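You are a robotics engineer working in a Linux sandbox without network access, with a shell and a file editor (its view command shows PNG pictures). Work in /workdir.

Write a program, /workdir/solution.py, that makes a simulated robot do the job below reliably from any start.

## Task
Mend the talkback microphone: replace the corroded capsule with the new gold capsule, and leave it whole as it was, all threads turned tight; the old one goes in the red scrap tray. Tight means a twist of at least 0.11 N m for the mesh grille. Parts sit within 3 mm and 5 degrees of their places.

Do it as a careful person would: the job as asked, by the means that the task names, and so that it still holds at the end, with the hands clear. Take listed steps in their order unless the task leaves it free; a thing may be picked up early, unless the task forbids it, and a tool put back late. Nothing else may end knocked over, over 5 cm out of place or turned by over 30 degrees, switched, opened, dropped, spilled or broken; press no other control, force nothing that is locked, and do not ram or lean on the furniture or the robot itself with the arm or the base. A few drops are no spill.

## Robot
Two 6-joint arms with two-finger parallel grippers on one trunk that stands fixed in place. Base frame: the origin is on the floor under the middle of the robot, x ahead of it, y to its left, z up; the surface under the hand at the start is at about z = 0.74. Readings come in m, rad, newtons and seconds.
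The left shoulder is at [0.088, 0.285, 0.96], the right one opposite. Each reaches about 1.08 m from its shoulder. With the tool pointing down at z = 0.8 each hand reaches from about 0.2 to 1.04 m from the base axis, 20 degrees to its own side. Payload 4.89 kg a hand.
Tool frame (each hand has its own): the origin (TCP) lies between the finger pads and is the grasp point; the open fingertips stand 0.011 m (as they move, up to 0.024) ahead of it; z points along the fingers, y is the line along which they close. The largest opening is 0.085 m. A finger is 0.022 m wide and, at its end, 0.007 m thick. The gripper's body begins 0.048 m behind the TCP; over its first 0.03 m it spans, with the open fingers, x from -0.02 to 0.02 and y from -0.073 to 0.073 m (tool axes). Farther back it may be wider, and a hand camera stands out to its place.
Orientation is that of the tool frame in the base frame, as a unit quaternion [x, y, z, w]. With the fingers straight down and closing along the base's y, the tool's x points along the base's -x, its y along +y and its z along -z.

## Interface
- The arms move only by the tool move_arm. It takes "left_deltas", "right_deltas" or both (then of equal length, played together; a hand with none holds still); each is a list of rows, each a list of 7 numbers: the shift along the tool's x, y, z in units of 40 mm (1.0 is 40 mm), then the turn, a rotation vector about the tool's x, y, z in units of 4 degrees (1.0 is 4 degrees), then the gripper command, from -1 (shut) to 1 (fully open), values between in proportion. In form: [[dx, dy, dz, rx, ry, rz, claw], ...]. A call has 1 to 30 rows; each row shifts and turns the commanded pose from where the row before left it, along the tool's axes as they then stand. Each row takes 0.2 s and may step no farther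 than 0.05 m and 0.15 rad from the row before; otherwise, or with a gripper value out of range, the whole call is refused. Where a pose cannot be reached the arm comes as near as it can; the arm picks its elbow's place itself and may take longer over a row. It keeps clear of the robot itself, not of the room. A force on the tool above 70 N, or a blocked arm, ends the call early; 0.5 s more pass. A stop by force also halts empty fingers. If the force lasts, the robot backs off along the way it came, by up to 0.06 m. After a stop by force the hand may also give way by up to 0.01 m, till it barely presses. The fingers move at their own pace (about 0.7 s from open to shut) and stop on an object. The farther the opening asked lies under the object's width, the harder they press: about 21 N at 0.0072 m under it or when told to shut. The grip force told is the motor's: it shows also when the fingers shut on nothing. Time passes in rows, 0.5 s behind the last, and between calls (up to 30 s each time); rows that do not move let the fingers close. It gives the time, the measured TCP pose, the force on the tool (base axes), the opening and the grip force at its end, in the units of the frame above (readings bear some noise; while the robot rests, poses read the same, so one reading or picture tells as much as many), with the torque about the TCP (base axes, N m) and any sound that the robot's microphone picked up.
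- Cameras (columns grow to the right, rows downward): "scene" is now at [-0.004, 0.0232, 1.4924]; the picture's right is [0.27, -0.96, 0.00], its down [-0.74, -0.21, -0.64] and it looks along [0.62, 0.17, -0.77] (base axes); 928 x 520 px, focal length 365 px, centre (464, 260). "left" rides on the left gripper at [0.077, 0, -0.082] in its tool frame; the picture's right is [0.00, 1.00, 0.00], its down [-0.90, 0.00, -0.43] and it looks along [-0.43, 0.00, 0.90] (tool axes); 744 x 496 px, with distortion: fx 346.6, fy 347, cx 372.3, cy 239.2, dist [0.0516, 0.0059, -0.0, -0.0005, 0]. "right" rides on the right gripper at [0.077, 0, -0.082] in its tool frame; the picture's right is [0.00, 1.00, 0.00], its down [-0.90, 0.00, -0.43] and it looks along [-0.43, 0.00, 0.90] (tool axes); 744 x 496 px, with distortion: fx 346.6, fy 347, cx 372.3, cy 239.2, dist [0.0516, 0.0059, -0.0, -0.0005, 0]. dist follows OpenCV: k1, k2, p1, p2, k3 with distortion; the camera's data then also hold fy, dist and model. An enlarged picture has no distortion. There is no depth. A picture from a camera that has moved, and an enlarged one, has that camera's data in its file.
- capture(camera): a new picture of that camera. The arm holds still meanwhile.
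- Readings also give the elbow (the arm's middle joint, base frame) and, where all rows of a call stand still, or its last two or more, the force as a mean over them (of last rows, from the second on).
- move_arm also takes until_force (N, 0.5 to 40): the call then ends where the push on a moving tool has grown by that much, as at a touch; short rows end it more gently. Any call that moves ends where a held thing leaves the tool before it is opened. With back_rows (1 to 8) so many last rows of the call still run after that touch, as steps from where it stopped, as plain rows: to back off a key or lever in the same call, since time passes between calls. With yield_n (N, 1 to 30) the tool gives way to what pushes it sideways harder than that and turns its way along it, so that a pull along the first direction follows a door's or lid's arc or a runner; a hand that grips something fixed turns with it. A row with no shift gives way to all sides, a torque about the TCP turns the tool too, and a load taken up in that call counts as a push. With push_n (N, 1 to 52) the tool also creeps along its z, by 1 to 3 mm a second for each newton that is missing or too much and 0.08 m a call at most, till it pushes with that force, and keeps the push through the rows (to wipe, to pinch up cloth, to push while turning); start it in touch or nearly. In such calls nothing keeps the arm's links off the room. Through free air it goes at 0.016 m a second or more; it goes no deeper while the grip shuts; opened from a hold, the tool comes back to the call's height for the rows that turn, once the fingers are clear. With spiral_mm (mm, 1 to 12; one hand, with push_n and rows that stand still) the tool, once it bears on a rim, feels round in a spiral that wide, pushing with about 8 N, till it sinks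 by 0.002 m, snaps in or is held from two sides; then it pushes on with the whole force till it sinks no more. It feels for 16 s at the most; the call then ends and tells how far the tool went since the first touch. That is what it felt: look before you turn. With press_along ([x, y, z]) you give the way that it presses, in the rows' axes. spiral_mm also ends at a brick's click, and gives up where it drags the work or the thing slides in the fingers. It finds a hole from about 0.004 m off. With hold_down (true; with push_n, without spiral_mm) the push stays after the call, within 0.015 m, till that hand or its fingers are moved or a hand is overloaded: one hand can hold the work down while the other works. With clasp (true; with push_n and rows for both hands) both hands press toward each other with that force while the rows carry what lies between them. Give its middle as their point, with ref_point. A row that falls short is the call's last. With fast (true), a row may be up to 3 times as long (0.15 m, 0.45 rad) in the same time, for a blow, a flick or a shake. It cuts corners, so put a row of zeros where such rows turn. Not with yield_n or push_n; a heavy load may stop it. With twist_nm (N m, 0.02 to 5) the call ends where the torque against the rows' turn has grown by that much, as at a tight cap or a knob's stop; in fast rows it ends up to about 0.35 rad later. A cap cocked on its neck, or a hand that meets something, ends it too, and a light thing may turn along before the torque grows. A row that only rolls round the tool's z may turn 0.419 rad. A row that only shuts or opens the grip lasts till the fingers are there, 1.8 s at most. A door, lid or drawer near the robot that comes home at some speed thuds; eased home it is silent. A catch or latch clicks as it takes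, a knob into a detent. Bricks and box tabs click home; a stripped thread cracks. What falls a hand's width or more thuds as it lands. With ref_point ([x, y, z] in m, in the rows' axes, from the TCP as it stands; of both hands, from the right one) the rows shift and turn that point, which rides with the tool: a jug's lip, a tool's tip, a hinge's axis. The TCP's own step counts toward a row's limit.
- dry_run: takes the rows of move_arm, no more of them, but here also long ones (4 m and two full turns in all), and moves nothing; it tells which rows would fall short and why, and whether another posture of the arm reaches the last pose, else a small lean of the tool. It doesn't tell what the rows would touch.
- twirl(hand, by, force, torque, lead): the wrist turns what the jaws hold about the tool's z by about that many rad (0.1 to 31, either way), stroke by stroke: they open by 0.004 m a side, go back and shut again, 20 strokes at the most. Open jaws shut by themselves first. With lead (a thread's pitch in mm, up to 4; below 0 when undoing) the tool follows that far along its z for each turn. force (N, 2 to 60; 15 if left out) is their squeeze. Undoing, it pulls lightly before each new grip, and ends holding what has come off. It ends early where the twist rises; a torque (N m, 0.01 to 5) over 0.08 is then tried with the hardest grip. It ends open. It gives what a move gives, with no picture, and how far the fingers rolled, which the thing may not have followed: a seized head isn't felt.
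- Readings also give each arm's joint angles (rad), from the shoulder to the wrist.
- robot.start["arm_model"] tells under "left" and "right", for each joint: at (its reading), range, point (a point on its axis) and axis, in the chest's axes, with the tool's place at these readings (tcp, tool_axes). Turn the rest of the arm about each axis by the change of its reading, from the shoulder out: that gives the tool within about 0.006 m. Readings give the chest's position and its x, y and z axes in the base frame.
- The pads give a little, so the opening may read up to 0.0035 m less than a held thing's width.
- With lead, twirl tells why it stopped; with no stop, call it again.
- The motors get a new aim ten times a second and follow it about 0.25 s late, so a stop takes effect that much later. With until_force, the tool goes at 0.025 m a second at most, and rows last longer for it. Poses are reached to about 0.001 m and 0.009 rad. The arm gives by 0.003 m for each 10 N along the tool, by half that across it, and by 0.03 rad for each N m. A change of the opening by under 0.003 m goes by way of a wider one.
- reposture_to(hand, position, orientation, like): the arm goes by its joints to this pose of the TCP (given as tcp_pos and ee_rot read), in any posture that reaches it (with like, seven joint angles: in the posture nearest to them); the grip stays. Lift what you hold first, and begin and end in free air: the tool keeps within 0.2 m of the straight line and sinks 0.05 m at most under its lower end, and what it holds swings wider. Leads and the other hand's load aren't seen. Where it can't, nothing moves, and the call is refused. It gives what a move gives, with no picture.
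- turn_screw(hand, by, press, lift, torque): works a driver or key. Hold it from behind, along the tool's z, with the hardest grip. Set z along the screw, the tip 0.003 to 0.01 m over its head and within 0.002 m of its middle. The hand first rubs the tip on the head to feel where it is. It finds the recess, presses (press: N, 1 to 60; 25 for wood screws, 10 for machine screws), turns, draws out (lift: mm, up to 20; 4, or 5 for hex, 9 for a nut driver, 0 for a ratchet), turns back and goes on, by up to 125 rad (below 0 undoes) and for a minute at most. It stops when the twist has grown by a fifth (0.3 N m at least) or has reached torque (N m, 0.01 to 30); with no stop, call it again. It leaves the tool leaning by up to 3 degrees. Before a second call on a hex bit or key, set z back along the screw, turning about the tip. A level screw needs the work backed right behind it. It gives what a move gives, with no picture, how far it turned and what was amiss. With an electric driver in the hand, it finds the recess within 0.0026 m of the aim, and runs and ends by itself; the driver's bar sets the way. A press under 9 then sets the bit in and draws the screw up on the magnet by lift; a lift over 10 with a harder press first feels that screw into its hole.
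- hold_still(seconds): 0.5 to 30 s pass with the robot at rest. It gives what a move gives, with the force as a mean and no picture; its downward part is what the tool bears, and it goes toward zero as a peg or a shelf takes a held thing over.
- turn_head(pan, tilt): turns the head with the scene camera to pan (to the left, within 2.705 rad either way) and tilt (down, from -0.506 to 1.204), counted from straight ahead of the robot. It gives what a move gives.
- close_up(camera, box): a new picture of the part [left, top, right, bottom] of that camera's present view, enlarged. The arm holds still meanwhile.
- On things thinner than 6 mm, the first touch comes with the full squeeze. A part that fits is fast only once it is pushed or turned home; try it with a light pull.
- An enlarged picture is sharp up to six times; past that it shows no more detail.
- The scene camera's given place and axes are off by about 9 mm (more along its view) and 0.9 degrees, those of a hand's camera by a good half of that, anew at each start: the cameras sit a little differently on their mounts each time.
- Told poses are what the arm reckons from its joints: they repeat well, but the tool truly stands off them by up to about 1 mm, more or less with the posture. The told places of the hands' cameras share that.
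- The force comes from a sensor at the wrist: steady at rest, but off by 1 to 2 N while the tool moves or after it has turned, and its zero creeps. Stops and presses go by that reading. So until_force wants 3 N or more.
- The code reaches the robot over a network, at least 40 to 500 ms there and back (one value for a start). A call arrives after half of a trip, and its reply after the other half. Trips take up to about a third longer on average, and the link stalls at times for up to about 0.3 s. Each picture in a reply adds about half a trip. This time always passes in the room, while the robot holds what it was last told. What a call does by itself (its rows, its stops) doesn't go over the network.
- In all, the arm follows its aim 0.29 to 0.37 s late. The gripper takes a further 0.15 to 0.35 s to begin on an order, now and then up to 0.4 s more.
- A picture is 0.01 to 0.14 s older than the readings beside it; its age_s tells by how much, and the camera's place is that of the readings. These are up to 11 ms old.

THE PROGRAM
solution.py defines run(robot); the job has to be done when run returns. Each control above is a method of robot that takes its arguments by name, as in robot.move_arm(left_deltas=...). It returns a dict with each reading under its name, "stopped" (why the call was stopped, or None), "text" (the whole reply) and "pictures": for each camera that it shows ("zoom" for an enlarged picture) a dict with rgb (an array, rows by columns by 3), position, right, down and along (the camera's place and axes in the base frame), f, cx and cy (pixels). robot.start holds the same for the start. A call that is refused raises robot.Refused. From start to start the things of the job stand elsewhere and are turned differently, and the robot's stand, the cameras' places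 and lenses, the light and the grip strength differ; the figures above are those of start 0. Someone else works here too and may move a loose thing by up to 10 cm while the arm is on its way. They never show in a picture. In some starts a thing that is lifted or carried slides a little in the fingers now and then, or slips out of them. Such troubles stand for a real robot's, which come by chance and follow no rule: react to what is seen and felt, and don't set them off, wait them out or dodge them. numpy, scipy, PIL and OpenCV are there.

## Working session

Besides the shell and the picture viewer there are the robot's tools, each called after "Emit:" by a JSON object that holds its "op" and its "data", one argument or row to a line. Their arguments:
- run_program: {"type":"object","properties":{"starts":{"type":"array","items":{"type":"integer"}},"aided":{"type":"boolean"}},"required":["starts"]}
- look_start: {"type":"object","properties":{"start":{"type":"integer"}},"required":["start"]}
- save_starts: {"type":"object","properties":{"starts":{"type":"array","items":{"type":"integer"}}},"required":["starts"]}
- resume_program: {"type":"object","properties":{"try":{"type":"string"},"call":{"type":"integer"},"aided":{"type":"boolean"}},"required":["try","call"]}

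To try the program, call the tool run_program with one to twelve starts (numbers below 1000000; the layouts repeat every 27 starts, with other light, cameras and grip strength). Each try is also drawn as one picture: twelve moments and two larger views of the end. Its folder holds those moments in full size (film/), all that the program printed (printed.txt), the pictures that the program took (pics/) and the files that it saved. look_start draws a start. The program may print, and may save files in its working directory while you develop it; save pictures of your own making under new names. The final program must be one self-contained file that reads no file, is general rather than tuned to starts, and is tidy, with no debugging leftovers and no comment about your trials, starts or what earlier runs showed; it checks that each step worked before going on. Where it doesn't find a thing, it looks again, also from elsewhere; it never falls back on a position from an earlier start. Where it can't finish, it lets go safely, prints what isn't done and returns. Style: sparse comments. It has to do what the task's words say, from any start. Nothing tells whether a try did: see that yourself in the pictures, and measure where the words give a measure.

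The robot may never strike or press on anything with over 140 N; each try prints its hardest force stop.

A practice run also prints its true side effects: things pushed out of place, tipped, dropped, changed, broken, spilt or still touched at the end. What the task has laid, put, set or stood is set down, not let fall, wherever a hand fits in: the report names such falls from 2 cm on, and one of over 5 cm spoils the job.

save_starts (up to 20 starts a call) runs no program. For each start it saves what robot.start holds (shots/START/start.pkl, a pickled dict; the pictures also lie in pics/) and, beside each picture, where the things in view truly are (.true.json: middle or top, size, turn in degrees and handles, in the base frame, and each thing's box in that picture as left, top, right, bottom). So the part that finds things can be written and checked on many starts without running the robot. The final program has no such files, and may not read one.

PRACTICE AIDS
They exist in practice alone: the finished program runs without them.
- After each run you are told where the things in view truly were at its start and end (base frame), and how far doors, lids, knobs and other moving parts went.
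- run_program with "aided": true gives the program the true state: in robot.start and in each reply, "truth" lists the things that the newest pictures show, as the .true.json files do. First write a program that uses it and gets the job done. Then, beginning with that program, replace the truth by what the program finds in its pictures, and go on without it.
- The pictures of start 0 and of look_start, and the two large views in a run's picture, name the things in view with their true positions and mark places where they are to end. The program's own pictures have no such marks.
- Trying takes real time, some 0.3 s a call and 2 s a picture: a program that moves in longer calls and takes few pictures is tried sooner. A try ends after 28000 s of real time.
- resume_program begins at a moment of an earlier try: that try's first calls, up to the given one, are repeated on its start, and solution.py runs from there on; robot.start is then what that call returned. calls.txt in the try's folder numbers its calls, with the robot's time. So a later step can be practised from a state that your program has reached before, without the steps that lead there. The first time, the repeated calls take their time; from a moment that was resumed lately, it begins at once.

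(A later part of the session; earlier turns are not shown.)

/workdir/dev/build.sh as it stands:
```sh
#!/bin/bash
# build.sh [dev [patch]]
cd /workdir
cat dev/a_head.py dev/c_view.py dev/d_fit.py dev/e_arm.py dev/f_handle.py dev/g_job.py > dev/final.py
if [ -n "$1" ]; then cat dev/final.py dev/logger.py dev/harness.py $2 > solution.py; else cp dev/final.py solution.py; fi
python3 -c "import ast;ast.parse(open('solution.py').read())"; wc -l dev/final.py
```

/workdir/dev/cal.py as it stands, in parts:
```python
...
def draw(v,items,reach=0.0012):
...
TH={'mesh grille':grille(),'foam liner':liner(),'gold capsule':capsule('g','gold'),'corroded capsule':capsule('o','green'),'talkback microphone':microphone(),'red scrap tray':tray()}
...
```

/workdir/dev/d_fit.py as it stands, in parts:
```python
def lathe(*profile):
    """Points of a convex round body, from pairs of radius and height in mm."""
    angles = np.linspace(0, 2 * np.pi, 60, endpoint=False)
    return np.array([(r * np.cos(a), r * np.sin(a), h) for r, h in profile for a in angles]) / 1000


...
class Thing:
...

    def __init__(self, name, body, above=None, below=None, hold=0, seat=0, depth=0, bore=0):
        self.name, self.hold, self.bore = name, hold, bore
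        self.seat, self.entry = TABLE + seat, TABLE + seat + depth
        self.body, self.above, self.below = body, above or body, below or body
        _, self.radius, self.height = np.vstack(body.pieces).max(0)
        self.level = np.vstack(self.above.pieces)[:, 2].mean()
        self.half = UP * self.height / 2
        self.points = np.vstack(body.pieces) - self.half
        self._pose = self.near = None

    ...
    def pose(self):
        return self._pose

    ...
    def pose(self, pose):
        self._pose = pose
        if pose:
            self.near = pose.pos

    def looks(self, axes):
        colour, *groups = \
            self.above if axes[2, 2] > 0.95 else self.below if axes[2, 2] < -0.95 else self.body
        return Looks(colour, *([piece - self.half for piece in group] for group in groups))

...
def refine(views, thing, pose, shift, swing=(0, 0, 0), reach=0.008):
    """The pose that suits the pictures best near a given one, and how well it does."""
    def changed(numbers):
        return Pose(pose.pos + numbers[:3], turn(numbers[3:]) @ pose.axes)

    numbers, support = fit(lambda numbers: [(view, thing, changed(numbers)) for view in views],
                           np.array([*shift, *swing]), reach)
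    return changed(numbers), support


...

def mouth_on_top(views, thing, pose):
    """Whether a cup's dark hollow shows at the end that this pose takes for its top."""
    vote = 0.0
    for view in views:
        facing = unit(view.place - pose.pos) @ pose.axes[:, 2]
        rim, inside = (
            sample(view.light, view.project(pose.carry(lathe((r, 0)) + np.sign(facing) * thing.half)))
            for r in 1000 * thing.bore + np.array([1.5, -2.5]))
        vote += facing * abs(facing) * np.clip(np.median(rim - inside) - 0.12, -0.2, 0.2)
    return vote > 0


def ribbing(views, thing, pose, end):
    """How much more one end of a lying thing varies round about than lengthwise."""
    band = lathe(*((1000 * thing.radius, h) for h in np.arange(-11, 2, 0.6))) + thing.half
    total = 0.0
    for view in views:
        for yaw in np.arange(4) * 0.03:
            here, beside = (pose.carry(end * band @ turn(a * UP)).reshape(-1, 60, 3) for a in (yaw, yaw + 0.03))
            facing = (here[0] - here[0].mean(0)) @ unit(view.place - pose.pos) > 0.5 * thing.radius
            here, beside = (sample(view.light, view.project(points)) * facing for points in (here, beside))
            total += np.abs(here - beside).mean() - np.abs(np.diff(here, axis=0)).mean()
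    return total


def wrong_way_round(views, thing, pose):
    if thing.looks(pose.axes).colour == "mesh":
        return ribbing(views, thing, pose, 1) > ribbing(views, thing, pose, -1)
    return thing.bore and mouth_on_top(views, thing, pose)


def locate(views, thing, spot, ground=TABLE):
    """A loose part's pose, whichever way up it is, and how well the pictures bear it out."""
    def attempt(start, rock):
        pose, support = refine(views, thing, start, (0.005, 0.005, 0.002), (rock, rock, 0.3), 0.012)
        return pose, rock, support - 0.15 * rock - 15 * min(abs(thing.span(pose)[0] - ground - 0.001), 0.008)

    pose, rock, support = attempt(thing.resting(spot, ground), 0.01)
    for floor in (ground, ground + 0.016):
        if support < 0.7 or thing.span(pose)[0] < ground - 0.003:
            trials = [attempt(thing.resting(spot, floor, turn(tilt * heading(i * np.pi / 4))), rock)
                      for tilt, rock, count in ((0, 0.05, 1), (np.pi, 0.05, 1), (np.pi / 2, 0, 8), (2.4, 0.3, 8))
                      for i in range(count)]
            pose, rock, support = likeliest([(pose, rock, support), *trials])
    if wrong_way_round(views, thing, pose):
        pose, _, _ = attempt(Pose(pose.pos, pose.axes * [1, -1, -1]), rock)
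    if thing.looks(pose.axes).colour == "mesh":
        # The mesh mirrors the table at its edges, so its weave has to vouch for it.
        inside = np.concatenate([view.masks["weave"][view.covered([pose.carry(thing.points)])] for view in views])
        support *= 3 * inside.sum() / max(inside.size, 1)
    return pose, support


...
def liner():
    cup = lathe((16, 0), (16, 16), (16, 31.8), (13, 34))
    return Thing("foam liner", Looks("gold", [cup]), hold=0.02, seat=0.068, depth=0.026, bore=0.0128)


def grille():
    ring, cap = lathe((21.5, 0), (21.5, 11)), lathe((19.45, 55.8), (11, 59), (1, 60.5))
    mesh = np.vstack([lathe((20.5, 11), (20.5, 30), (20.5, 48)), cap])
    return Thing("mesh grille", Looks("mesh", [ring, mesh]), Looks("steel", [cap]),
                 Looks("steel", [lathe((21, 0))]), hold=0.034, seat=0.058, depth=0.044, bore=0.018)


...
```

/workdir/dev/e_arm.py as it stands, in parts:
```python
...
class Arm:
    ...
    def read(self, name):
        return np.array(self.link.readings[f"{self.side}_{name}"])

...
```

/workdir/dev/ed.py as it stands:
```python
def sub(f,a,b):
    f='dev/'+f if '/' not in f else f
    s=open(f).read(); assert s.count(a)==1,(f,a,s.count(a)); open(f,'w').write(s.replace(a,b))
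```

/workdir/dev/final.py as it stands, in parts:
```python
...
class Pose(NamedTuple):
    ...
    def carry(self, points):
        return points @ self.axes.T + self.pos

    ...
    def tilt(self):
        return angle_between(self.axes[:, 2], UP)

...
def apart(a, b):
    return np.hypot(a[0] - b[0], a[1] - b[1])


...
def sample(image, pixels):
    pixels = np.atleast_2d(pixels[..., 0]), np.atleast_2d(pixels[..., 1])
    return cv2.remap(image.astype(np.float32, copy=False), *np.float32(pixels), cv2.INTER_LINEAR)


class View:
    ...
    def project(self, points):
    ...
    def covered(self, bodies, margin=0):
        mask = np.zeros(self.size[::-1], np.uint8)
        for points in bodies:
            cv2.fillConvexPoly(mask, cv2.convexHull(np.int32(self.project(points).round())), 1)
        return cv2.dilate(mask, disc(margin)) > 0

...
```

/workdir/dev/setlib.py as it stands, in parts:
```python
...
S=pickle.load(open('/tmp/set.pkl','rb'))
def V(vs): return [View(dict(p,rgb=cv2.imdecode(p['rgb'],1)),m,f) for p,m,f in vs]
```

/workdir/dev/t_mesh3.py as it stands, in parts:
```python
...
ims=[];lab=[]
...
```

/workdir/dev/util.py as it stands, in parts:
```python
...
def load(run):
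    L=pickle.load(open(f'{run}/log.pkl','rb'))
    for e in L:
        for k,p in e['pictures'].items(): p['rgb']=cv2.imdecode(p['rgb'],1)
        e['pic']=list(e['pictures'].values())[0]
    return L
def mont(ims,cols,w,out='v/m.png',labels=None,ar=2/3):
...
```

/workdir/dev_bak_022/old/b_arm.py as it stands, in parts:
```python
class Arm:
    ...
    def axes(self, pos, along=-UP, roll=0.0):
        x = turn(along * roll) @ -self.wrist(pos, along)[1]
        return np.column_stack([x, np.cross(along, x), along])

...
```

```bash
cd /workdir && cat dev/f_handle.py
```

```text
class Plan(NamedTuple):
    cost: float
    arm: Arm = None
    grasp: Pose = None
    spot: np.ndarray = None
    axes: np.ndarray = None


class Handler:
    """Finds, picks up, carries and sets down things, one arm at a time."""

    def __init__(self, robot):
        self.link, self.bench = Link(robot), Bench()
        self.arms = [Arm(self.link, side) for side in ("left", "right")]
        self.held = self.hold = None
        self.blocked_grasps = []

    def clearance(self, pose, obstacles):
        centres, radii = self.arm.balls(pose, max(self.arm.opening, self.arm.read("finger_gap")))
        if self.held:
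            load = (pose @ self.hold).carry(self.held.points[::10])
            centres, radii = np.vstack([centres, load]), np.append(radii, [0.008] * len(load))
        return np.min(obstacles.query(centres, distance_upper_bound=0.1)[0] - radii)

    def go(self, pose, **how):
        arrived = self.arm.move(pose, **how)
        self.check_grip()
        if not arrived:
            raise Trouble("the hand was stopped on its way")

    def travel(self, goal):
        """Goes up, across and down to a pose, no higher than is needed to clear everything."""
        arm, obstacles = self.arm, self.bench.obstacles()
        for level in min(arm.told.pos[2], goal.pos[2]) + np.arange(0, 0.3, 0.015):
            ends = [pose.raised(max(level - pose.pos[2], 0)) for pose in (arm.told, goal)]
            if not all(arm.reaches(pose) for pose in ends):
                break
            if all(self.clearance(pose, obstacles) > 0.012 for pose in arm.way(*ends, 0.06)):
                for pose in (*ends, goal):
                    if not np.allclose(np.vstack(pose), np.vstack(arm.told), atol=2e-4):
                        self.go(pose, speed=0.15 if self.held else 0.2)
                return
        raise Trouble("the hand has no clear way")

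    def rest(self):
        self.travel(self.arm.posed(self.arm.base + [0.45, 0, 0.2]))

    def use(self, arm):
        if arm is not self.arm:
            self.rest()
            self.arm = arm
        if not arm.mount.any():
            self.find(self.bench.mic, self.calibrate)

    def look(self, point=None, radius=None):
        load = [(self.arm.pose() @ self.hold).carry(1.2 * self.held.points)] if self.held else []
        return self.arm.look(point, radius, load)

    def stance(self, arm, point, distance, roll):
        """A pose from which the hand looks at a point, leaning no more than its reach needs."""
        obstacles = self.bench.obstacles()
        outward = -arm.posed(point).axes[:, 0]
        for lean in np.radians([0, 10, 20, 30, 40]):
            along = outward * np.sin(lean) - UP * np.cos(lean)
            for extra in (0, 0.03, 0.06, 0.1):
                pose = arm.posed(point - (distance + extra) * along, along, roll)
                if arm.reaches(pose.raised(0.04)) and self.clearance(pose, obstacles) > 0.015:
                    return pose
        return None

    def view_of(self, point, distance, roll, radius=None):
        pose = self.stance(self.arm, point, distance, roll)
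        if not pose:
            raise Trouble("the hand cannot get over the place")
        if not self.held:
            self.arm.opening = WIDEST
        self.travel(pose)
        return self.look(point, radius) if radius else self.look()

    def overviews(self):
        """Pictures of the head's camera, as it stood at first and then turned aside."""
        self.rest()
        pan, tilt = self.link.robot.start["head pan, tilt"]
        for aside in (0, 0.5, -0.5):
            if abs(self.link.readings["head pan, tilt"][0] - pan - aside) > 0.1:
                self.link.call("turn_head", pan=pan + aside, tilt=tilt)
            whole = View(self.link.picture("scene"))
            yield whole, View(self.link.picture("scene", [*whole.size * 0.27, *whole.size * 0.73]))

    def spot(self, view, thing, around, radius):
        spots = sightings(view, thing, around, radius, self.bench.placed(thing))
        return [spot for spot in spots if self.bench.on_table(spot, thing.radius)]

    def candidates(self, thing):
        """Where a thing may be: where it was, around there, and anywhere on the table."""
        last = at_height(self.bench.mic.near if thing.near is None else thing.near, TABLE)
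        yield last
        for roll in (1.5, -1.5):
            if self.stance(self.arm, last, 0.2, roll):
                view = self.view_of(last, 0.2, roll)
                self.bench.note(view, 0.3)
                yield from self.spot(view, thing, last, 0.25)
        for _, view in self.overviews():
            self.bench.note(view, 1.5)
            yield from self.spot(view, thing, last, 0.5)

    def find(self, thing, measure):
        thing.pose = None
        for spot in self.candidates(thing):
            if measure(thing, spot):
                return
        raise Trouble(f"the {thing.name} is not to be found")

    def calibrate(self, mic, spot):
        """Works out how the hand's camera sits, from pictures all round the microphone."""
        arm, top = self.arm, self.bench.grille
        if not self.measure_stand(mic, spot, slack=0.01):
            return False
        guess = mic.near
        views = [self.view_of(at_height(guess, TABLE + 0.04), distance, roll, 0.085)
                 for distance, roll in ((0.12, 1.6), (0.19, 0), (0.12, -1.6))]

        def sights(numbers, stack):
            for view in views:
                view.remount(numbers[3:])
            return [(view, thing, thing.resting(guess + numbers[:3], thing.seat))
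                    for view in views for thing in stack]

        spread = np.array([0.02, 0.02, 0] + [0.005] * 3 + [0.006] * 3)
        numbers, support = fit(lambda change: sights(change, [mic]), spread, 0.02)
        if top.near is None:
            more, support = fit(lambda change: sights(numbers + change, [mic, top]), spread, 0.004)
            numbers = numbers + more
        mic.pose = None
        if support > 0.75:
            arm.mount, mic.pose = numbers[3:], mic.resting(guess + numbers[:3])
        return bool(mic.pose)

    def measure_stand(self, thing, spot, slack=0.0):
        """Looks for the microphone or the tray at a spot."""
        point = at_height(spot, TABLE + 0.03)
        if not self.stance(self.arm, point, 0.14, 0):
            return False
        view = self.view_of(point, 0.14, 0, 0.09)
        for seen in sightings(view, thing, spot, 0.05):
            starts = [thing.resting(seen, TABLE, turn(i * np.pi / 4 * UP)) for i in range(4)]
            pose, support = likeliest(refine([view], thing, start, (0.01, 0.01, slack), (0, 0, 0.4), 0.02)
                                      for start in starts)
            if support > 0.5:
                thing.pose = thing.resting(pose.pos, TABLE, pose.axes)
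                self.bench.note(view, 0.3)
                return True
        return False

    def measure_part(self, thing, spot):
        """Looks for a loose part at a spot, from two sides."""
        point = at_height(spot, TABLE + thing.level)
        arms = [arm for arm in self.arms if self.stance(arm, point, 0.11, 0)]
        if not arms:
            return False
        self.use(self.arm if self.arm in arms else arms[0])
        views, spots = [], []
        for roll in (1.0, -0.4):
            views.append(self.view_of(point, 0.11, roll, thing.radius + 0.04))
            seen = sightings(views[-1], thing, point, 0.05, self.bench.placed())
            if not seen:
                return False
            point = seen[0]
            spots.append(point)
        pose, support = locate(views, thing, crossing(views, spots))
        if support < 0.5:
            return False
        thing.pose = Pose(pose.pos, np.eye(3)) if pose.tilt() < 0.06 else pose
        for view in views:
            self.bench.note(view, 0.3)
        return True

    def cost(self, arm, pose, opening, obstacles):
        high = pose.raised(max(TABLE + 0.18 - pose.pos[2], 0.05))
        if not (arm.reaches(pose) and arm.reaches(high)) or abs(arm.roll(pose)) > 2.9:
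            return np.inf
        centres, radii = arm.balls(pose, opening)
        room = obstacles.query(centres, distance_upper_bound=0.1)[0] - radii
        room = np.append(room, (centres[:, 2] - radii - TABLE)[radii > 0.02])
        lean = np.pi - pose.tilt()
        return lean + lean ** 2 + 0.03 * abs(arm.roll(pose)) + 1e4 * np.sum(np.maximum(0.01 - room, 0) ** 2)

    def landing(self, arm, thing, hold, axes, spot, obstacles):
        """The best turn about the vertical for bringing a held thing to a spot, with its cost.

        What stays on its side is laid with its top to the arm, so that it can be stood up next.
        """
        options = []
        for yaw in np.radians(range(0, 360, 15)):
            rest = thing.resting(spot, spot[2], turn(yaw * UP) @ axes @ hold.axes)
            pose = rest @ hold.inverse()
            cost = self.cost(arm, pose, thing.width(hold) + FINGER_ROOM, obstacles)
            if 1 < rest.tilt() < 2:
                cost += angle_between(rest.axes[:, 2], unit(at_height(arm.base - spot, 0)))
            options.append((cost, pose.axes))
        return min(options, key=lambda option: option[0])

    def plan(self, arm, thing, spot, most_lean=30, right_up=False):
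        """The best grasp for taking a thing to a spot."""
        obstacles, options = self.bench.obstacles(thing), []
        for grasp, swing in grasps(thing, arm.posed(thing.pose.pos).axes[:, 1], most_lean, right_up):
            hold = grasp.inverse() @ thing.pose
            width = thing.width(hold)
            cost = self.cost(arm, grasp, width + FINGER_ROOM, obstacles)
            cost += 2 * self.arms.index(arm) + abs(hold.axes[1, 2])
            cost += 6 * right_up * angle_between(swing @ thing.pose.axes[:, 2], UP)
            cost += 15 * sum(apart(other.pos, grasp.pos) < 0.025 and abs(other.axes[:, 1] @ grasp.axes[:, 1]) > 0.8
                             for other in self.blocked_grasps)
            if not any(self.bench.meets_tray(*arm.balls(grasp, width + room)) for room in (0, FINGER_ROOM)):
                options.append((cost, grasp, swing, hold))
        best = Plan(np.inf)
        for cost, grasp, swing, hold in sorted(options, key=lambda option: option[0]):
            if cost < best.cost:
                more, axes = self.landing(arm, thing, hold, swing @ grasp.axes, spot, obstacles)
                if cost + more < best.cost:
                    best = Plan(cost + more, arm, grasp, spot, axes)
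        return best

    def straddle(self, thing, plan):
        """Brings the open fingers round a thing, after a last look at it."""
        if not plan.arm:
            raise Trouble(f"the {thing.name} is out of reach")
        self.use(plan.arm)
        self.arm.opening = thing.width(plan.grasp.inverse() @ thing.pose) + FINGER_ROOM
        lift = thing.span()[1] + 0.045 - plan.grasp.pos[2]
        self.travel(plan.grasp.raised(lift))
        view = self.look(thing.pose.pos, thing.radius + 0.03)
        seen, support = refine([view], thing, thing.pose, (0.003, 0.003, 0), reach=0.004)
        if support < 0.3:
            raise Trouble(f"the {thing.name} is no longer where it was")
        grasp = Pose(plan.grasp.pos + seen.pos - thing.pose.pos, plan.grasp.axes)
        thing.pose = seen
        if not self.arm.move(grasp, speed=0.04, until_force=7):
            self.blocked_grasps.append(grasp)
            raise Trouble(f"the fingers do not get round the {thing.name}")
        self.arm.align(grasp)

    def close_on(self, thing):
        self.arm.grip(0, yield_n=1)
        hold = self.arm.pose().inverse() @ thing.pose
        axis = hold.axes[:, 2]
        # The pads centre the thing between them and lay its axis in their plane.
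        self.hold = Pose(hold.pos * [1, 0, 1], turn(np.cross(axis, axis * [1, 0, 1])) @ hold.axes)
        self.held, thing.pose = thing, None
        self.check_grip()

    def pick(self, thing, plan):
        self.straddle(thing, plan)
        self.close_on(thing)
        self.lift()

    def lift(self):
        """Raises what is held: off the table, or until it is clear of the microphone."""
        start, rise = self.arm.told, 0.012
        if apart(self.carried().pos, self.bench.mic.near) < 0.03:
            rise += max(self.held.entry - self.foot(), 0)
        before = self.arm.read("contact_force")[2]
        self.go(start.raised(rise), speed=0.03)
        if min(before, 0) - self.arm.read("contact_force")[2] > 9:
            self.go(start, speed=0.02)
            self.release()
            raise Trouble("the microphone came along")

    def carried(self):
        return self.arm.pose() @ self.hold

    def foot(self):
        return self.held.span(self.carried())[0]

    def check_grip(self):
        if self.held and abs(self.arm.read("finger_gap") - self.held.width(self.hold)) > 0.004:
            thing, self.held = self.held, None
            thing.near = self.carried().pos
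            raise Trouble(f"the {thing.name} is not in the fingers")

    def check_hold(self):
        """Looks at what is held, which may have slid or tipped between the pads."""
        thing, pose = self.held, self.carried()
        views = [self.arm.look(pose.pos, thing.radius + 0.028)]
        starts = [pose.raised(-slide) for slide in (0, 0.007, 0.014, 0.021, -0.007)]
        slid = likeliest(refine(views, thing, start, (0, 0, 0.005), reach=0.004) for start in starts)
        tipped = likeliest(refine(views, thing, start, (0.002, 0.002, 0.008), (0.03, 0.03, 0), 0.006)
                           for start in starts)
        pose, support = tipped if tipped[1] > slid[1] + 0.3 else slid
        if support > 0.35:
            self.hold = self.arm.pose().inverse() @ pose

    def over(self, spot, height, axes):
        """The hand's pose that has the held thing over a spot with its foot at a height."""
        axes = axes @ self.hold.axes
        if axes[2, 2] > 0.9:
            axes = turn(np.cross(axes[:, 2], UP)) @ axes
        return self.held.resting(spot, height, axes) @ self.hold.inverse()

    def bring_over(self, stand, height, axes):
        """Carries what is held over the microphone or the tray, and follows if that was moved."""
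        for _ in range(4):
            aim = stand.pose
            self.travel(self.over(aim.pos, height, axes))
            view = self.look(at_height(aim.pos, TABLE + 0.015), 0.075)
            pose, support = refine([view], stand, aim, (0.005, 0.005, 0), (0, 0, 0.05))
            if support < 0.4:
                self.find(stand, self.measure_stand)
                continue
            stand.pose = pose
            if apart(pose.pos, aim.pos) < 0.004:
                return
        raise Trouble(f"the {stand.name} does not stay in place")

    def set_down(self, spot, floor, axes):
        for _ in range(3):
            self.check_hold()
            self.arm.move(self.over(spot, floor - 0.006, axes), speed=0.018, until_force=4)
            self.check_grip()
            if self.foot() < floor + 0.003:
                break
        if self.foot() > floor + 0.01:
            self.go(self.arm.told.raised(0.08))
            self.bench.note(self.look(), 0.3)
            raise Trouble(f"the place for the {self.held.name} is not free")
        self.release()

    def let_go(self):
        thing, self.held = self.held, None
        thing.pose = self.carried()
        self.arm.grip(thing.width(self.hold) + 0.8 * FINGER_ROOM)
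        return thing

    def release(self):
        self.withdraw(self.let_go().span()[1])

    def withdraw(self, top):
        self.go(self.arm.told.raised(max(top + 0.04 - self.arm.told.pos[2], 0.005)), speed=0.08)

    def put_on_table(self, spot, axes):
        self.travel(self.over(spot, np.clip(self.foot(), TABLE + 0.022, TABLE + 0.065), axes))
        self.set_down(spot, TABLE, axes)

    def put_aside(self):
        spot = self.bench.free_spot(self.held, [self.arm, self.arms[0]])
        _, axes = self.landing(self.arm, self.held, self.hold, self.arm.told.axes, spot,
                               self.bench.obstacles())
        self.put_on_table(spot, axes)

    def park(self, thing):
        """Moves a thing to a free spot, turning it towards upright on the way."""
        lean = 60 if thing.pose.tilt() > 0 else 30
        plan = cheapest(self.plan(arm, thing, self.bench.free_spot(thing, [arm, self.arms[0]]), lean, True)
                        for arm in self.arms)
        self.pick(thing, plan)
        self.put_on_table(plan.spot, plan.axes)

    def fetch(self, thing, arms, most_lean):
        """Takes a loose part up for the microphone. Gives the hand's axes for fitting it."""
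        for _ in range(4):
            self.find(thing, self.measure_part)
            if thing.pose.tilt() == 0:
                spot = at_height(self.bench.mic.near, TABLE + 0.12)
                plan = cheapest(self.plan(arm, thing, spot, most_lean) for arm in arms)
                if plan.arm:
                    self.pick(thing, plan)
                    return plan.axes
            self.park(thing)
        raise Trouble(f"the {thing.name} could not be stood up")

    def free_hand(self):
        """Leaves the hand empty and in free air."""
        if self.held:
            self.arm.grip(0)
            self.check_grip()
            self.lift()
            self.put_aside()
        else:
            if self.arm.opening == 0:
                self.arm.grip(float(self.arm.read("finger_gap")) + 0.012)
            self.withdraw(TABLE + 0.12)


def cheapest(plans):
    return min(plans, key=lambda plan: plan.cost)


def grasps(thing, across, most_lean, right_up):
    """Poses for gripping a round thing, each with the swing that it is then given.

    One grasp can turn it by about a quarter, so what is upside down is laid on its side first.
    """
    axis, tilt = thing.pose.axes[:, 2], thing.pose.tilt()
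    righting = right_up * (tilt if tilt < 2 else tilt - np.pi / 2)
    pivots = [unit(np.cross(axis, UP))] if 0 < tilt < 3 else \
        [turn(yaw * UP) @ across for yaw in np.radians(range(0, 360 if righting else 180, 15))]
    waist = thing.pose.carry(thing.hold * UP - thing.half)
    ways = [(pivot, angle, waist) for pivot in pivots for angle in {righting, 0}]
    if abs(axis[2]) < 0.2:
        ways.append((unit(at_height(axis, 0)), 0, thing.pose.pos))
    points = thing.pose.carry(thing.points)
    for pivot, angle, pads in ways:
        swing = turn(pivot * angle)
        for up in (swing[2], UP):
            pads = pads + up * max(0.019 - pads @ up + np.min(points @ up), 0)
        for lean in np.radians(range(-most_lean, most_lean + 1, 10)):
            along = turn(pivot * lean) @ -UP
            if (swing @ along)[2] < -0.45:
                pos = pads - 0.012 * along + (tilt == 0) * 0.011 * abs(np.sin(lean)) * UP
                for closing in (pivot, -pivot):
                    yield Pose(pos, np.column_stack([np.cross(closing, along), closing, along])), swing
```

```bash
cd /workdir && cat dev/g_job.py; cat dev/setlib.py dev/mkset.py dev/t_cup.py dev/t_gl.py dev/p_mix.py dev/p_drop.py; ls -la /tmp/set.pkl /tmp/false.pkl
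```

```text
class Repair(Handler):
    """The job itself. Each step is chosen by what a fresh look shows on top of the microphone."""

    PITCH = 0.001
    TURNS = 3
    STROKE = 5.4

    def __init__(self, robot):
        super().__init__(robot)
        self.scrapped = self.lined = self.tight = self.checked = False

    def snapped(self):
        """The capsule snaps as it seats, and pops if it is levered loose again."""
        return self.scrapped and self.link.heard.rfind("snap") > self.link.heard.rfind("pop")

    def left_to_do(self):
        steps = {"corroded capsule into the scrap tray": self.scrapped,
                 "gold capsule snapped in": self.snapped(),
                 "foam liner put back": self.lined,
                 "mesh grille screwed back on tight": self.tight,
                 "last check": self.checked}
        return [step for step, done in steps.items() if not done]

    def survey(self):
        bench = self.bench
        for self.arm in self.arms:
            self.rest()
        wanted = bench.mic, bench.tray, bench.new
        for whole, view in self.overviews():
            bench.note(whole, 1.5)
            for thing in wanted:
                if not thing.pose:
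                    for spot in self.spot(view, thing, np.array([0.65, 0, TABLE]), 0.55)[:1]:
                        thing.pose = thing.resting(spot)
            bench.note(view, 1.5)
            if all(thing.pose for thing in wanted):
                self.arms.sort(key=lambda arm: apart(arm.base, bench.mic.near))
                return
        raise Trouble("the microphone, the tray or the gold capsule is not in sight")

    def top_part(self):
        """What is uppermost on the microphone, or None if its neck is bare."""
        bench, mic = self.bench, self.bench.mic
        self.use(self.arms[0])
        self.find(mic, self.measure_stand)
        parts = bench.new if self.scrapped else bench.old, bench.liner, bench.grille
        views = []
        for roll, enough in ((0, 0.5), (1.2, 0.5), (-1.2, 0.3)):
            views.append(self.view_of(at_height(mic.near, NECK + 0.022), 0.08, roll, 0.045))
            if neck_is_bare(views[-1], mic):
                return None
            play = 0.002 if roll else 0.0001
            trials = [(thing, *refine(views, thing, thing.resting(mic.near, foot),
                                      (play, play, 0.004), (20 * play, 20 * play, 0), 0.005))
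                      for thing in parts for foot in np.arange(thing.seat, thing.entry + 0.005, 0.009)]
            for thing in bench.lost() if roll else ():
                pose, support = locate(views, thing, mic.near, thing.entry)
                trials.append((thing, pose, support * (1 - abs(np.sin(2 * pose.tilt())))))
            thing, pose, support = likeliest(trials)
            if support > enough:
                thing.pose = Pose(pose.pos, np.eye(3)) if pose.tilt() < 0.1 else pose
                return thing
        raise Trouble("what is on the microphone cannot be made out")

    def straddle_grille(self):
        grille = self.bench.grille
        pos = at_height(grille.near, grille.span()[0] + grille.hold + 0.012)
        self.straddle(grille, Plan(0, self.arm, self.arm.posed(pos)))

    def comes_along(self):
        """Tries the grille with a light pull."""
        arm = self.arm
        self.close_on(self.bench.grille)
        start = arm.told
        arm.move(start.raised(0.01), speed=0.007, until_force=8, yield_n=1)
        if arm.told.pos[2] - start.pos[2] < 0.003:
            self.let_go()
        return bool(self.held)

    def unscrew(self):
        """Undoes the grille stroke by stroke, and ends holding it."""
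        arm, grille = self.arm, self.bench.grille
        turns = self.TURNS - (grille.span()[0] - grille.seat) / self.PITCH
        self.straddle_grille()
        for stroke in range(8):
            if stroke * self.STROKE > 2 * np.pi * round(turns) - 0.1 and self.comes_along():
                return
            arm.spin(self.STROKE / 2 - arm.roll(arm.told))
            self.close_on(grille)
            arm.spin(-self.STROKE, step=0.2)
            self.let_go()
        raise Trouble("the mesh grille does not come off its thread")

    def take_off_grille(self):
        grille = self.bench.grille
        self.tight = False
        if grille.span()[0] > grille.seat + 0.006:
            self.park(grille)
        else:
            self.unscrew()
            self.lift()
            self.put_aside()

    def scrap(self, loose):
        bench = self.bench
        self.find(bench.tray, self.measure_stand)
        if loose:
            self.find(bench.old, self.measure_part)
        floor = TABLE + 0.004
        plan = cheapest(self.plan(arm, bench.old, at_height(bench.tray.near, floor)) for arm in self.arms)
        if bench.in_tray(bench.old) and plan.cost > 15:
            self.scrapped = True
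        elif not plan.arm:
            self.park(bench.old)
        else:
            self.pick(bench.old, plan)
            self.bring_over(bench.tray, floor + 0.045, plan.axes)
            self.set_down(bench.tray.near, floor, plan.axes)
            self.scrapped = self.seen_in_tray()

    def seen_in_tray(self):
        bench = self.bench
        self.find(bench.tray, self.measure_stand)
        bench.old.near = bench.tray.near
        self.find(bench.old, self.measure_part)
        return bench.in_tray(bench.old)

    def offer(self, thing, arms, most_lean):
        """Fetches a part and lines it up on the microphone, just short of touching."""
        mic = self.bench.mic
        axes = self.fetch(thing, arms, most_lean)
        self.bring_over(mic, thing.entry + 0.022, axes)
        self.check_hold()
        goal = self.over(mic.near, thing.entry + 0.003, axes)
        if self.arm.move(goal, speed=0.025, until_force=4):
            self.arm.align(goal)
        self.check_grip()

    def sunk(self, level):
        """Whether the held part's foot is down at a level."""
        self.check_grip()
        if abs(self.foot() - level) > 0.002:
            self.check_hold()
        return self.foot() < level + 0.002

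    def snap_in(self):
        self.arm.push_down(10, 5, spiral_mm=4)
        if not (self.sunk(self.held.seat) and self.snapped()):
            raise Trouble("the gold capsule did not snap in")
        self.release()

    def press_capsule(self):
        new = self.bench.new
        if new.pose.tilt() > 0 or apart(new.near, self.bench.mic.near) > 0.003:
            self.park(new)
            return
        self.straddle(new, self.plan(self.arm, new, at_height(new.near, TABLE + 0.12)))
        self.close_on(new)
        self.snap_in()

    def slide_on(self, level):
        """Lets the held part sink with a light push, giving way sideways."""
        for _ in range(5):
            before = self.arm.pose().pos[2]
            self.arm.push_down(4, 15, yield_n=1)
            self.check_grip()
            if self.foot() < level + 0.0007 or before - self.arm.pose().pos[2] < 0.001:
                break
        return self.sunk(level)

    def fit_liner(self):
        liner = self.bench.liner
        self.offer(liner, self.arms[:1], 0)
        if not self.slide_on(liner.seat):
            raise Trouble("the foam liner did not slide over the capsule")
        self.release()

    def fit_grille(self):
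        grille = self.bench.grille
        self.offer(grille, self.arms[:1], 0)
        thread = grille.seat + self.TURNS * self.PITCH
        if not self.slide_on(thread) and self.foot() < NECK + 0.003:
            self.arm.push_down(6, 5, spiral_mm=2.5)
        if not self.sunk(thread):
            raise Trouble("the mesh grille did not reach its thread")
        self.release()

    def tighten(self):
        arm, grille = self.arm, self.bench.grille
        self.straddle_grille()
        if not any(arm.twirl(by=22, force=25, lead=1000 * self.PITCH, torque=0.17) for _ in range(2)):
            raise Trouble("the thread of the mesh grille does not take")
        # The sensor's zero shifts as the wrist rolls, so the twist is measured in small steps.
        arm.grip(0)
        zero = arm.read("torque")[2]
        for _ in range(20):
            arm.spin(0.03)
            if arm.read("torque")[2] - zero > 0.25:
                break
        twist = arm.read("torque")[2]
        arm.grip(2 * grille.radius + FINGER_ROOM)
        self.tight = twist - arm.read("torque")[2] > 0.16
        self.withdraw(grille.span()[1])
        if not self.tight:
            raise Trouble("the mesh grille does not get tight")

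    def step(self):
        bench = self.bench
        if any(thing.near is None for thing in (bench.mic, bench.tray, bench.new)):
            self.survey()
        top = self.top_part()
        proud = top.span()[0] - top.seat if top else 0
        if top is not bench.grille:
            self.lined = top is bench.liner and self.snapped() and proud < 0.003
        if bench.lost():
            self.find(bench.lost()[0], self.measure_part)
        elif top in (bench.old, None) and not self.scrapped:
            self.scrap(loose=top is None)
        elif top is None:
            self.offer(bench.new, self.arms, 30)
            self.snap_in()
        elif top is bench.new and not self.snapped():
            self.press_capsule()
        elif top is bench.new:
            self.fit_liner()
        elif top is bench.liner and not self.lined:
            self.park(bench.liner)
        elif top is bench.liner:
            self.fit_grille()
        elif not self.snapped() or proud > (0.002 if self.tight else 0.006):
            self.take_off_grille()
        elif not self.tight:
            self.tighten()
        elif self.seen_in_tray():
            self.checked = True
        else:
            self.scrap(loose=True)

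    def recover(self):
        for _ in range(3):
            try:
                self.free_hand()
                return
            except Trouble as trouble:
                print(f"While freeing the hand: {trouble}.")
        if self.held:
            self.arm.move(self.arm.told.raised(TABLE - self.foot()), speed=0.025, until_force=4)
            self.release()


def run(robot):
    repair = Repair(robot)
    setbacks = Counter()
    try:
        for _ in range(70):
            if repair.checked or max(setbacks.values(), default=0) > 6:
                break
            try:
                repair.step()
            except Trouble as trouble:
                print(f"Setback: {trouble}.")
                setbacks[str(trouble)] += 1
                repair.recover()
        repair.rest()
    except Trouble as trouble:
        print(f"Stopped: {trouble}.")
    missing = repair.left_to_do()
    print("Not done: " + "; ".join(missing) + "." if missing else "The microphone is mended.")
exec(open('dev/cal.py').read())
S=pickle.load(open('/tmp/set.pkl','rb'))
def V(vs): return [View(dict(p,rgb=cv2.imdecode(p['rgb'],1)),m,f) for p,m,f in vs]
exec(open('dev/cal.py').read())
import re,os
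from collections import Counter
S=pickle.load(open('/tmp/set.pkl','rb')) if os.path.exists('/tmp/set.pkl') else []
have={s['run'] for s in S}
for r in sorted(sum((glob.glob(a) for a in sys.argv[1:]),[])):
    if r in have or not os.path.exists(r+'/trace.txt'): continue
    tr=open(r+'/trace.txt').read(); L={e['n']:e for e in pickle.load(open(r+'/log.pkl','rb'))}; mounts={}; cnt=Counter()
    for m in re.finditer(r'True  mount \[([^\]]*)\]',tr):
        mounts[re.findall(r'calibrate move_arm \S+ (\w+)',tr[:m.start()])[-1]]=np.array(m[1].split(),float)/1000
    ns=[]; tag=''
    for l in tr.split('\n'):
        m=re.match(r'(\d+) (\S*) (\w+)',l)
        if m:
            tag=m[2].split('/')[-1]
            if m[3]=='close_up': ns.append(int(m[1]))
        m=re.match(r'\s+> locate \[([a-z ]+),\[([^\]]*)\].*ERR [a-z ]+ \[([^\]]*)\] tilt [\d.]+/(\d+)',l)
        def vs(ns): 
            es=[L[n] for n in ns]; side=es[0]['kw']['camera']; return [(e['pictures']['zoom'],mounts[side],fingers(e,side)) for e in es]
        if m and tag=='measure_part':
            false=np.linalg.norm(np.array(m[3].split(),float))>30
            k=(m[1],-1 if false else round(int(m[4])/90)); cnt[k]+=1; last=None
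            if cnt[k]<=(5 if k[1]==1 else 2):
                last=dict(run=r,n=ns[-2],name=m[1],kind=k[1],spot=np.array(m[2].split(),float),views=vs(ns[-2:]),T=L[ns[-1]]['truth'][m[1]]); S.append(last)
        m=re.match(r'\s+> refine \[([a-z ]+),',l)
        if m and tag=='straddle' and S and S[-1]['run']==r and S[-1]['name']==m[1] and ns[-3]==S[-1]['n'] and L[ns[-1]]['truth'][m[1]]['centre']==S[-1]['T']['centre']:
            S[-1]['close']=vs(ns[-1:])
pickle.dump(S,open('/tmp/set.pkl','wb')); print(Counter((s['name'],s['kind']) for s in S))
exec(open('dev/setlib.py').read())
from collections import defaultdict
R=defaultdict(list)
for s in S:
    if s['name'] not in('foam liner','mesh grille') or s['kind'] not in (0,2): continue
    t=TH[s['name']]; views=V(s['views'])
    p,a=refine(views,t,t.resting(s['spot']),(.005,.005,.002),(.01,.01,0),.012)
    q,b=refine(views,t,t.resting(s['spot'],TABLE,turn([np.pi,0,0])),(.005,.005,.002),(.01,.01,0),.012)
    o=[]
    for v in views:
        rim,ins=(sample(v.light,v.project(p.carry(lathe((1000*t.radius*k,0))+t.half))) for k in (0.89,0.6))
        o.append([np.median(rim-ins),np.median(ins),np.percentile(ins,80),np.std(ins)])
    R[s['name'],s['kind']].append([a,b,a-b,*np.mean(o,0),1000*(t.span(p)[0]-TABLE),1000*(t.span(q)[0]-TABLE)])
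for k,v in R.items(): v=np.array(v); print(k,len(v),'\n',v.min(0).round(2),'\n',v.max(0).round(2))
exec(open('dev/setlib.py').read())
t=TH['mesh grille']; ims=[];lab=[]
def weave(views,p): return np.concatenate([v.masks['weave'][v.covered([p.carry(t.points)])] for v in views]).mean()
for s in S:
    if s['name']!='mesh grille' or s['kind']!=1: continue
    views=V(s['views']); p,sup=locate(views,t,s['spot']); x=''
    if 'close' in s:
        c=V(s['close']); q,b=refine(c,t,p,(.003,.003,0),reach=.004); x=f'close {b:.2f} w {weave(c,q):.2f} {((q.pos-s["T"]["centre"])*1000).round(1)}'
        if b<0.33: ims.append(draw(c[0],[(t,q)])); lab.append(f'{b:.2f}')
    if sup<0.55: ims.append(draw(views[0],[(t,p)])); lab.append(f'loc {sup:.2f}')
    print(s['run'][5:],s['n'],f'{sup:.2f} w {weave(views,p):.2f}',round(np.degrees(p.tilt())),((p.pos-s['T']['centre'])*1000).round(1),[round(1000*ribbing(views,t,p,e)) for e in (-1,1)],x)
mont(ims[:16],4,420,labels=lab)

def _patch(L):
    rng=np.random.default_rng(int(L.start['pictures']['scene']['rgb'][::7,::7].sum())+SALT)
    mode=MODES[int(rng.integers(len(MODES)))]; print('MODE',mode)
    def say(*a): L.say(*a); print(*a,L.n)
    if mode=='invert':
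        f=Handler.fetch; done=set()
        def g(s,t,*a):
            if t.name not in done and t.name in INVERT:
                done.add(t.name)
                for _ in range(2):
                    s.find(t,s.measure_part); t.pose=Pose(t.pose.pos,t.pose.axes*[1,-1,-1]); s.park(t)
                say('INVERTED',t.name)
            return f(s,t,*a)
        Handler.fetch=g
    if mode=='moved':
        def shift(s,t):
            d=heading(rng.uniform(0,6.3))*rng.uniform(0.03,0.1); say('SHIFT',t.name,d)
            on=[p for p in s.bench.placed() if apart(p.near,t.near)<0.01]
            for p in on: p.pose=Pose(p.pose.pos+d,p.pose.axes)
            return d
        b=Handler.bring_over
        def g(s,stand,*a):
            if rng.random()<0.7: shift(s,stand)
            return b(s,stand,*a)
        Handler.bring_over=g
        st=Handler.straddle
        def h(s,t,plan):
            if rng.random()<0.25 and apart(t.near,s.bench.mic.near)<0.01:
                d=shift(s,s.bench.mic); plan=plan._replace(grasp=Pose(plan.grasp.pos+d,plan.grasp.axes))
            return st(s,t,plan)
        Handler.straddle=h
    if mode=='block':
        fs=Handler.put_on_table; n=[0]
        def g(s,spot,axes):
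            if s.held is s.bench.liner and not n[0]:
                n[0]=1; t=s.bench.grille; spot=at_height(t.near,TABLE)+heading(rng.uniform(0,6.3))*rng.uniform(0,0.03); t._pose=None; say('BLOCK')
            return fs(s,spot,axes)
        Handler.put_on_table=g

def _patch(L):
    rng=np.random.default_rng(int(L.start['pictures']['scene']['rgb'][::7,::7].sum())+SALT)
    left={n:k for n,k in DROPS.items()}; wait={}
    f=Handler.check_grip
    def g(s):
        t=s.held
        if t and left.get(t.name,0)>0 and L.tag.split('/')[-1] in ('lift','put_aside','park','bring_over') and s.foot()>TABLE+0.03 and (apart(s.carried().pos,s.bench.mic.near)>0.03 or s.foot()>t.seat+0.012):
            wait.setdefault(t.name,int(rng.integers(0,SPAN)))
            wait[t.name]-=1
            if wait[t.name]<0:
                del wait[t.name]; left[t.name]-=1
                L.say('DROP',t.name,s.carried().pos); print('DROP',t.name,s.carried().pos,L.n)
                s.arm.grip(0.06); s.arm.grip(0)
        f(s)
    Handler.check_grip=g
-rw-r--r-- 1 agent agent  35757171 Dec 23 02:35 /tmp/false.pkl
-rw-r--r-- 1 agent agent 442213489 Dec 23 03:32 /tmp/set.pkl
```

```bash
cd /workdir && python3 - <<'E'
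import sys; sys.path.insert(0,'dev')
from ed import sub
s=open('dev/d_fit.py').read()
a=s.index('def mouth_on_top'); b=s.index('def ribbing')
sub('d_fit.py', s[a:b], '''def mouth_shows(views, thing, pose):
    """Whether the upper end of a thing that stands on end is a dark hollow."""
    top = pose.carry(np.sign(pose.axes[2, 2]) * thing.half)
    rings = top + lathe((890 * thing.radius, 0), (600 * thing.radius, 0)).reshape(2, -1, 3)
    rim, inside = np.hstack([sample(view.light, view.project(rings)) for view in views])
    return np.median(rim - inside) > 0.6


''')
a=s.index('def wrong_way_round'); b=s.index('def locate')
sub('d_fit.py', s[a:b], '''def wrong_way_round(views, thing, pose):
    if abs(pose.axes[2, 2]) > 0.95:
        return thing.cup and mouth_shows(views, thing, pose) == (pose.axes[2, 2] > 0)
    return thing.body.colour == "mesh" and ribbing(views, thing, pose, 1) > ribbing(views, thing, pose, -1)


''')
sub('d_fit.py','''    if thing.looks(pose.axes).colour == "mesh":
        # The mesh mirrors the table at its edges, so its weave has to vouch for it.
        inside = np.concatenate([view.masks["weave"][view.covered([pose.carry(thing.points)])] for view in views])
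        support *= 3 * inside.sum() / max(inside.size, 1)
''','')
sub('d_fit.py','''    return changed(numbers), support
''','''    pose = changed(numbers)
    if thing.looks(pose.axes).colour == "mesh":
        # Seen from the side, the mesh mirrors the table at its edges, so its weave counts too.
        weave = np.hstack([view.masks["weave"][view.covered([pose.carry(thing.points)])] for view in views])
        support = 2.2 * np.sqrt(support) * weave.sum() / max(weave.size, 1)
    return pose, support
''')
sub('d_fit.py','depth=0, bore=0):\n        self.name, self.hold, self.bore = name, hold, bore','depth=0, cup=False):\n        self.name, self.hold, self.cup = name, hold, cup')
sub('d_fit.py','bore=0.0128','cup=True'); sub('d_fit.py','bore=0.018','cup=True')
E
grep -n bore dev/[a-g]_*.py; bash dev/build.sh dev; cat dev/cal.py
cat > dev/t_all.py <<'E'
exec(open('dev/setlib.py').read())
from collections import defaultdict
import time
part=int(sys.argv[1]); R=[]
for i,s in enumerate(S):
    if i%2!=part or (len(sys.argv)>2 and s['name'] not in sys.argv[2]): continue
    t=TH[s['name']]; views=V(s['views']); t0=time.time(); p,sup=locate(views,t,s['spot']); dt=time.time()-t0; b=np.nan; e2=np.nan
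    if 'close' in s:
        q,b=refine(V(s['close']),t,p,(.003,.003,0),reach=.004); e2=1000*apart(q.pos,s['T']['centre'])
    R.append((i,s['name'],s['kind'],round(p.tilt()/1.571),sup,1000*apart(p.pos,s['T']['centre']),1000*(p.pos[2]-s['T']['centre'][2]),b,e2,dt))
pickle.dump(R,open(f'/tmp/all{part}.pkl','wb'))
E
cat > dev/t_all2.py <<'E'
import pickle,numpy as np
from collections import defaultdict
np.set_printoptions(suppress=True,linewidth=150)
R=sum((pickle.load(open(f'/tmp/all{i}.pkl','rb')) for i in (0,1)),[]); D=defaultdict(list)
for r in R: D[r[1:3]].append(r)
for k,v in sorted(D.items()):
    a=np.array([r[4:] for r in v]); print(k,len(v),'wrong',[r[0] for r in v if r[2]!=r[3]],'low',[r[0] for r in v if r[4]<.55 or r[7]<.36]); print('  min',np.nanmin(a,0).round(2),'med',np.nanmedian(a,0).round(2),'max',np.nanmax(a,0).round(2))
E
export OMP_NUM_THREADS=1; (timeout 560 python3 dev/t_all.py 0 & timeout 560 python3 dev/t_all.py 1; wait); python3 dev/t_all2.py 2>/dev/null
```

```text
1352 dev/final.py
import sys,time; sys.path.insert(0,'dev')
from util import *
for f in ('a_head','c_view','d_fit'): exec(open(f'dev/{f}.py').read())
def tool(e,side): return Pose(np.array(e['read'][side+'_tcp_pos']),Rotation.from_quat(e['read'][side+'_ee_rot']).as_matrix())
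def fingers(e,side):
    P=tool(e,side); g=e['read'][side+'_finger_gap']*500; tip=26-13*(g/42.5)**2.5
    return [P.carry(b*[1,s,1]) for s in (-1,1) for b in (box((-13,13),(g-1,g+11),(-20,tip)),np.vstack([box((-16,16),(g+2,g+22),[tip-25]),box((-22,22),(g,75),[-50])]))]
def draw(v,items,reach=0.0012):
    im=v.picture['rgb'].copy()
    for c in v.hidden: cv2.polylines(im,[cv2.convexHull(np.float32(v.project(c))).astype(int)],True,(0,255,255))
    for t,m in items:
        pts,px,n,cl=edges(v,t,m,reach)
        for p in v.project(m.carry(pts)): cv2.circle(im,tuple(np.round(p).astype(int)),2,(0,255,0),-1)
        for p,c in zip(px,cl): cv2.circle(im,tuple(np.round(p).astype(int)),1,(255,0,int(255*(1-c))),-1)
        a,b=v.project(m.carry(np.array([0*UP,t.half]))).astype(int); cv2.arrowedLine(im,tuple(a),tuple(b),(255,255,255),2)
    return im
TH={'mesh grille':grille(),'foam liner':liner(),'gold capsule':capsule('g','gold'),'corroded capsule':capsule('o','green'),'talkback microphone':microphone(),'red scrap tray':tray()}
M=pickle.load(open('dev/mounts.pkl','rb'))
('corroded capsule', 0) 66 wrong [] low []
  min [0.69 0.08 0.21 0.74 0.39 0.03] med [0.81 0.59 0.92 0.8  0.75 0.04] max [0.94 1.71 1.67 0.93 1.31 1.91]
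('corroded capsule', 1) 15 wrong [] low [158]
  min [0.55 0.09 0.36 0.66 0.16 0.87] med [0.67 0.51 1.09 0.76 0.48 1.83] max [0.72 8.49 2.55 0.79 8.62 2.18]
('foam liner', 0) 52 wrong [] low []
  min [ 0.92  0.07 -0.21  0.91  0.15  0.04] med [0.97 0.62 0.5  0.97 0.65 0.05] max [0.98 1.58 1.31 0.99 2.11 0.08]
('foam liner', 1) 19 wrong [] low []
  min [ 0.95  0.17 -0.03  0.86  0.34  0.73] med [0.97 0.57 0.95 0.97 0.98 0.81] max [0.98 1.01 1.58 0.98 1.45 0.91]
('foam liner', 2) 8 wrong [] low []
  min [0.93 0.16 0.87 0.93 0.09 0.07] med [0.94 0.59 1.45 0.96 0.49 0.09] max [0.95 1.28 1.87 0.99 1.37 0.1 ]
('gold capsule', -1) 2 wrong [90, 89] low [90, 89]
  min [  0.32 163.43 -60.42    nan    nan   1.85] med [  0.32 164.53 -51.59    nan    nan   1.96] max [  0.33 165.63 -42.77    nan    nan   2.07]
('gold capsule', 0) 51 wrong [] low []
  min [ 0.68  0.07 -0.18  0.68  0.1   0.04] med [0.93 0.54 0.82 0.94 0.61 0.04] max [0.97 1.69 1.52 0.97 1.72 1.97]
('gold capsule', 1) 21 wrong [] low []
  min [0.8  0.16 0.33 0.73 0.23 0.89] med [0.89 0.55 0.78 0.94 0.8  0.97] max [0.92 1.4  1.76 0.96 2.37 1.06]
('gold capsule', 2) 1 wrong [] low []
  min [0.88 0.64 1.47 0.75 0.27 1.53] med [0.88 0.64 1.47 0.75 0.27 1.53] max [0.88 0.64 1.47 0.75 0.27 1.53]
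('mesh grille', -1) 4 wrong [140, 182, 141, 181] low [140, 182, 141, 181]
  min [  0.14 178.09   8.2     nan    nan   1.83] med [  0.15 265.6  378.64    nan    nan   2.08] max [  0.16 614.95 748.86    nan    nan   2.52]
('mesh grille', 0) 53 wrong [] low []
  min [ 0.68  0.05 -1.66  0.63  0.1   0.03] med [ 0.93  0.62 -0.18  0.96  0.68  0.04] max [0.97 1.9  0.92 0.99 2.39 2.04]
('mesh grille', 1) 63 wrong [] low []
  min [ 0.71  0.16 -5.55  0.38  0.08  0.97] med [ 0.85  0.85 -0.76  0.55  1.94  1.05] max [ 1.06  6.2   1.7   0.98 14.64  2.09]
('mesh grille', 2) 2 wrong [] low []
  min [0.69 0.92 2.81 0.53 1.24 2.11] med [0.69 1.25 2.82 0.54 1.6  2.13] max [0.69 1.57 2.83 0.54 1.96 2.15]
```

```bash
cd /workdir && cat dev/t_mesh3.py; cat > /tmp/t.py <<'E'
exec(open('dev/setlib.py').read())
R=sum((pickle.load(open(f'/tmp/all{i}.pkl','rb')) for i in (0,1)),[]); ims=[];lab=[]
for r in R:
    if r[2]>=0 and (r[5]>4 or r[8]>5):
        s=S[r[0]]; print(s['run'],s['n'],np.round(r[4:],2),s['T']['centre']); t=TH[s['name']]; v=V(s['views']); p,_=locate(v,t,s['spot'])
        ims.append(draw(v[0],[(t,p)])); lab.append(str(r[0]))
        if 'close' in s:
            c=V(s['close']); q,b=refine(c,t,p,(.003,.003,0),reach=.004); ims.append(draw(c[0],[(t,q)])); lab.append('close')
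mont(ims[:16],4,400,labels=lab)
E
python3 /tmp/t.py
```

```text
exec(open('dev/t_mesh.py').read().split('for new in')[0])
t=grille()
print([round(float(locate(views,t,s[2])[1]),2) for s,views in zip(G+F,V)])
ims=[];lab=[]
for r in ('023_start26','022_start23','023_start24','022_start18','021_start3'):
    L=load('runs/'+r)
    for e in L[1:]:
        if e['n']>260 and 'start18' not in r: break
        if 'start26' in r and e['n']>105: break
        cam=e['kw']['camera']; T=e['truth']['mesh grille']; c=np.array(T['centre'])
        if c[2]>0.78 or not (e['tag'].endswith('find') or 'measure_part' in e['tag']): continue
        if 'start18' in r and 150<e['n']<570: continue
        v=View(e['pic'],hidden=fingers(e,cam) if cam!='scene' else ())
        if not v.shows(v.project(c),15) or (cam=='scene' and e['name']=='capture'): continue
        sp=sightings(v,t,c,0.05 if 'measure' in e['tag'] else 0.3)
        print(r,e['n'],cam,e['name'],T['tilt'],round(np.linalg.norm(v.place-c),2),[round(apart(s,c)*1000) for s in sp])
        if e['tag'].endswith('find'):
            im=e['pic']['rgb'].copy(); im[cv2.morphologyEx(v.masks['mesh'].astype(np.uint8),cv2.MORPH_GRADIENT,disc(1))>0]=(255,0,255); cv2.circle(im,tuple(v.project(c).astype(int)),40,(0,255,0)); ims.append(im); lab.append(r+' '+str(e['n']))
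mont(ims[:12],3,560,labels=lab)
runs/023_start18 231 [0.55 8.49 1.44 0.71 8.62 1.97] [0.799, 0.278, 0.756]
runs/024_start11 378 [ 0.78  0.72 -3.26  0.62 10.83  1.03] [0.802, -0.168, 0.762]
runs/024_start12 723 [ 0.83  0.2  -1.02  0.45  5.54  1.99] [0.481, 0.044, 0.762]
runs/024_start26 281 [ 0.71  6.2  -0.26  0.48 14.64  1.08] [0.819, 0.337, 0.761]
runs/023_start18 86 [0.61 8.34 0.36  nan  nan 1.82] [0.943, 0.056, 0.756]
runs/023_start18 250 [0.57 7.75 2.55  nan  nan 2.16] [0.809, 0.253, 0.759]
runs/023_start24 253 [ 0.86  0.39 -1.21  0.52  6.43  1.08] [0.674, 0.322, 0.762]
runs/024_start2 218 [0.8  4.73 1.7  0.49 0.76 1.11] [0.697, -0.025, 0.762]
```

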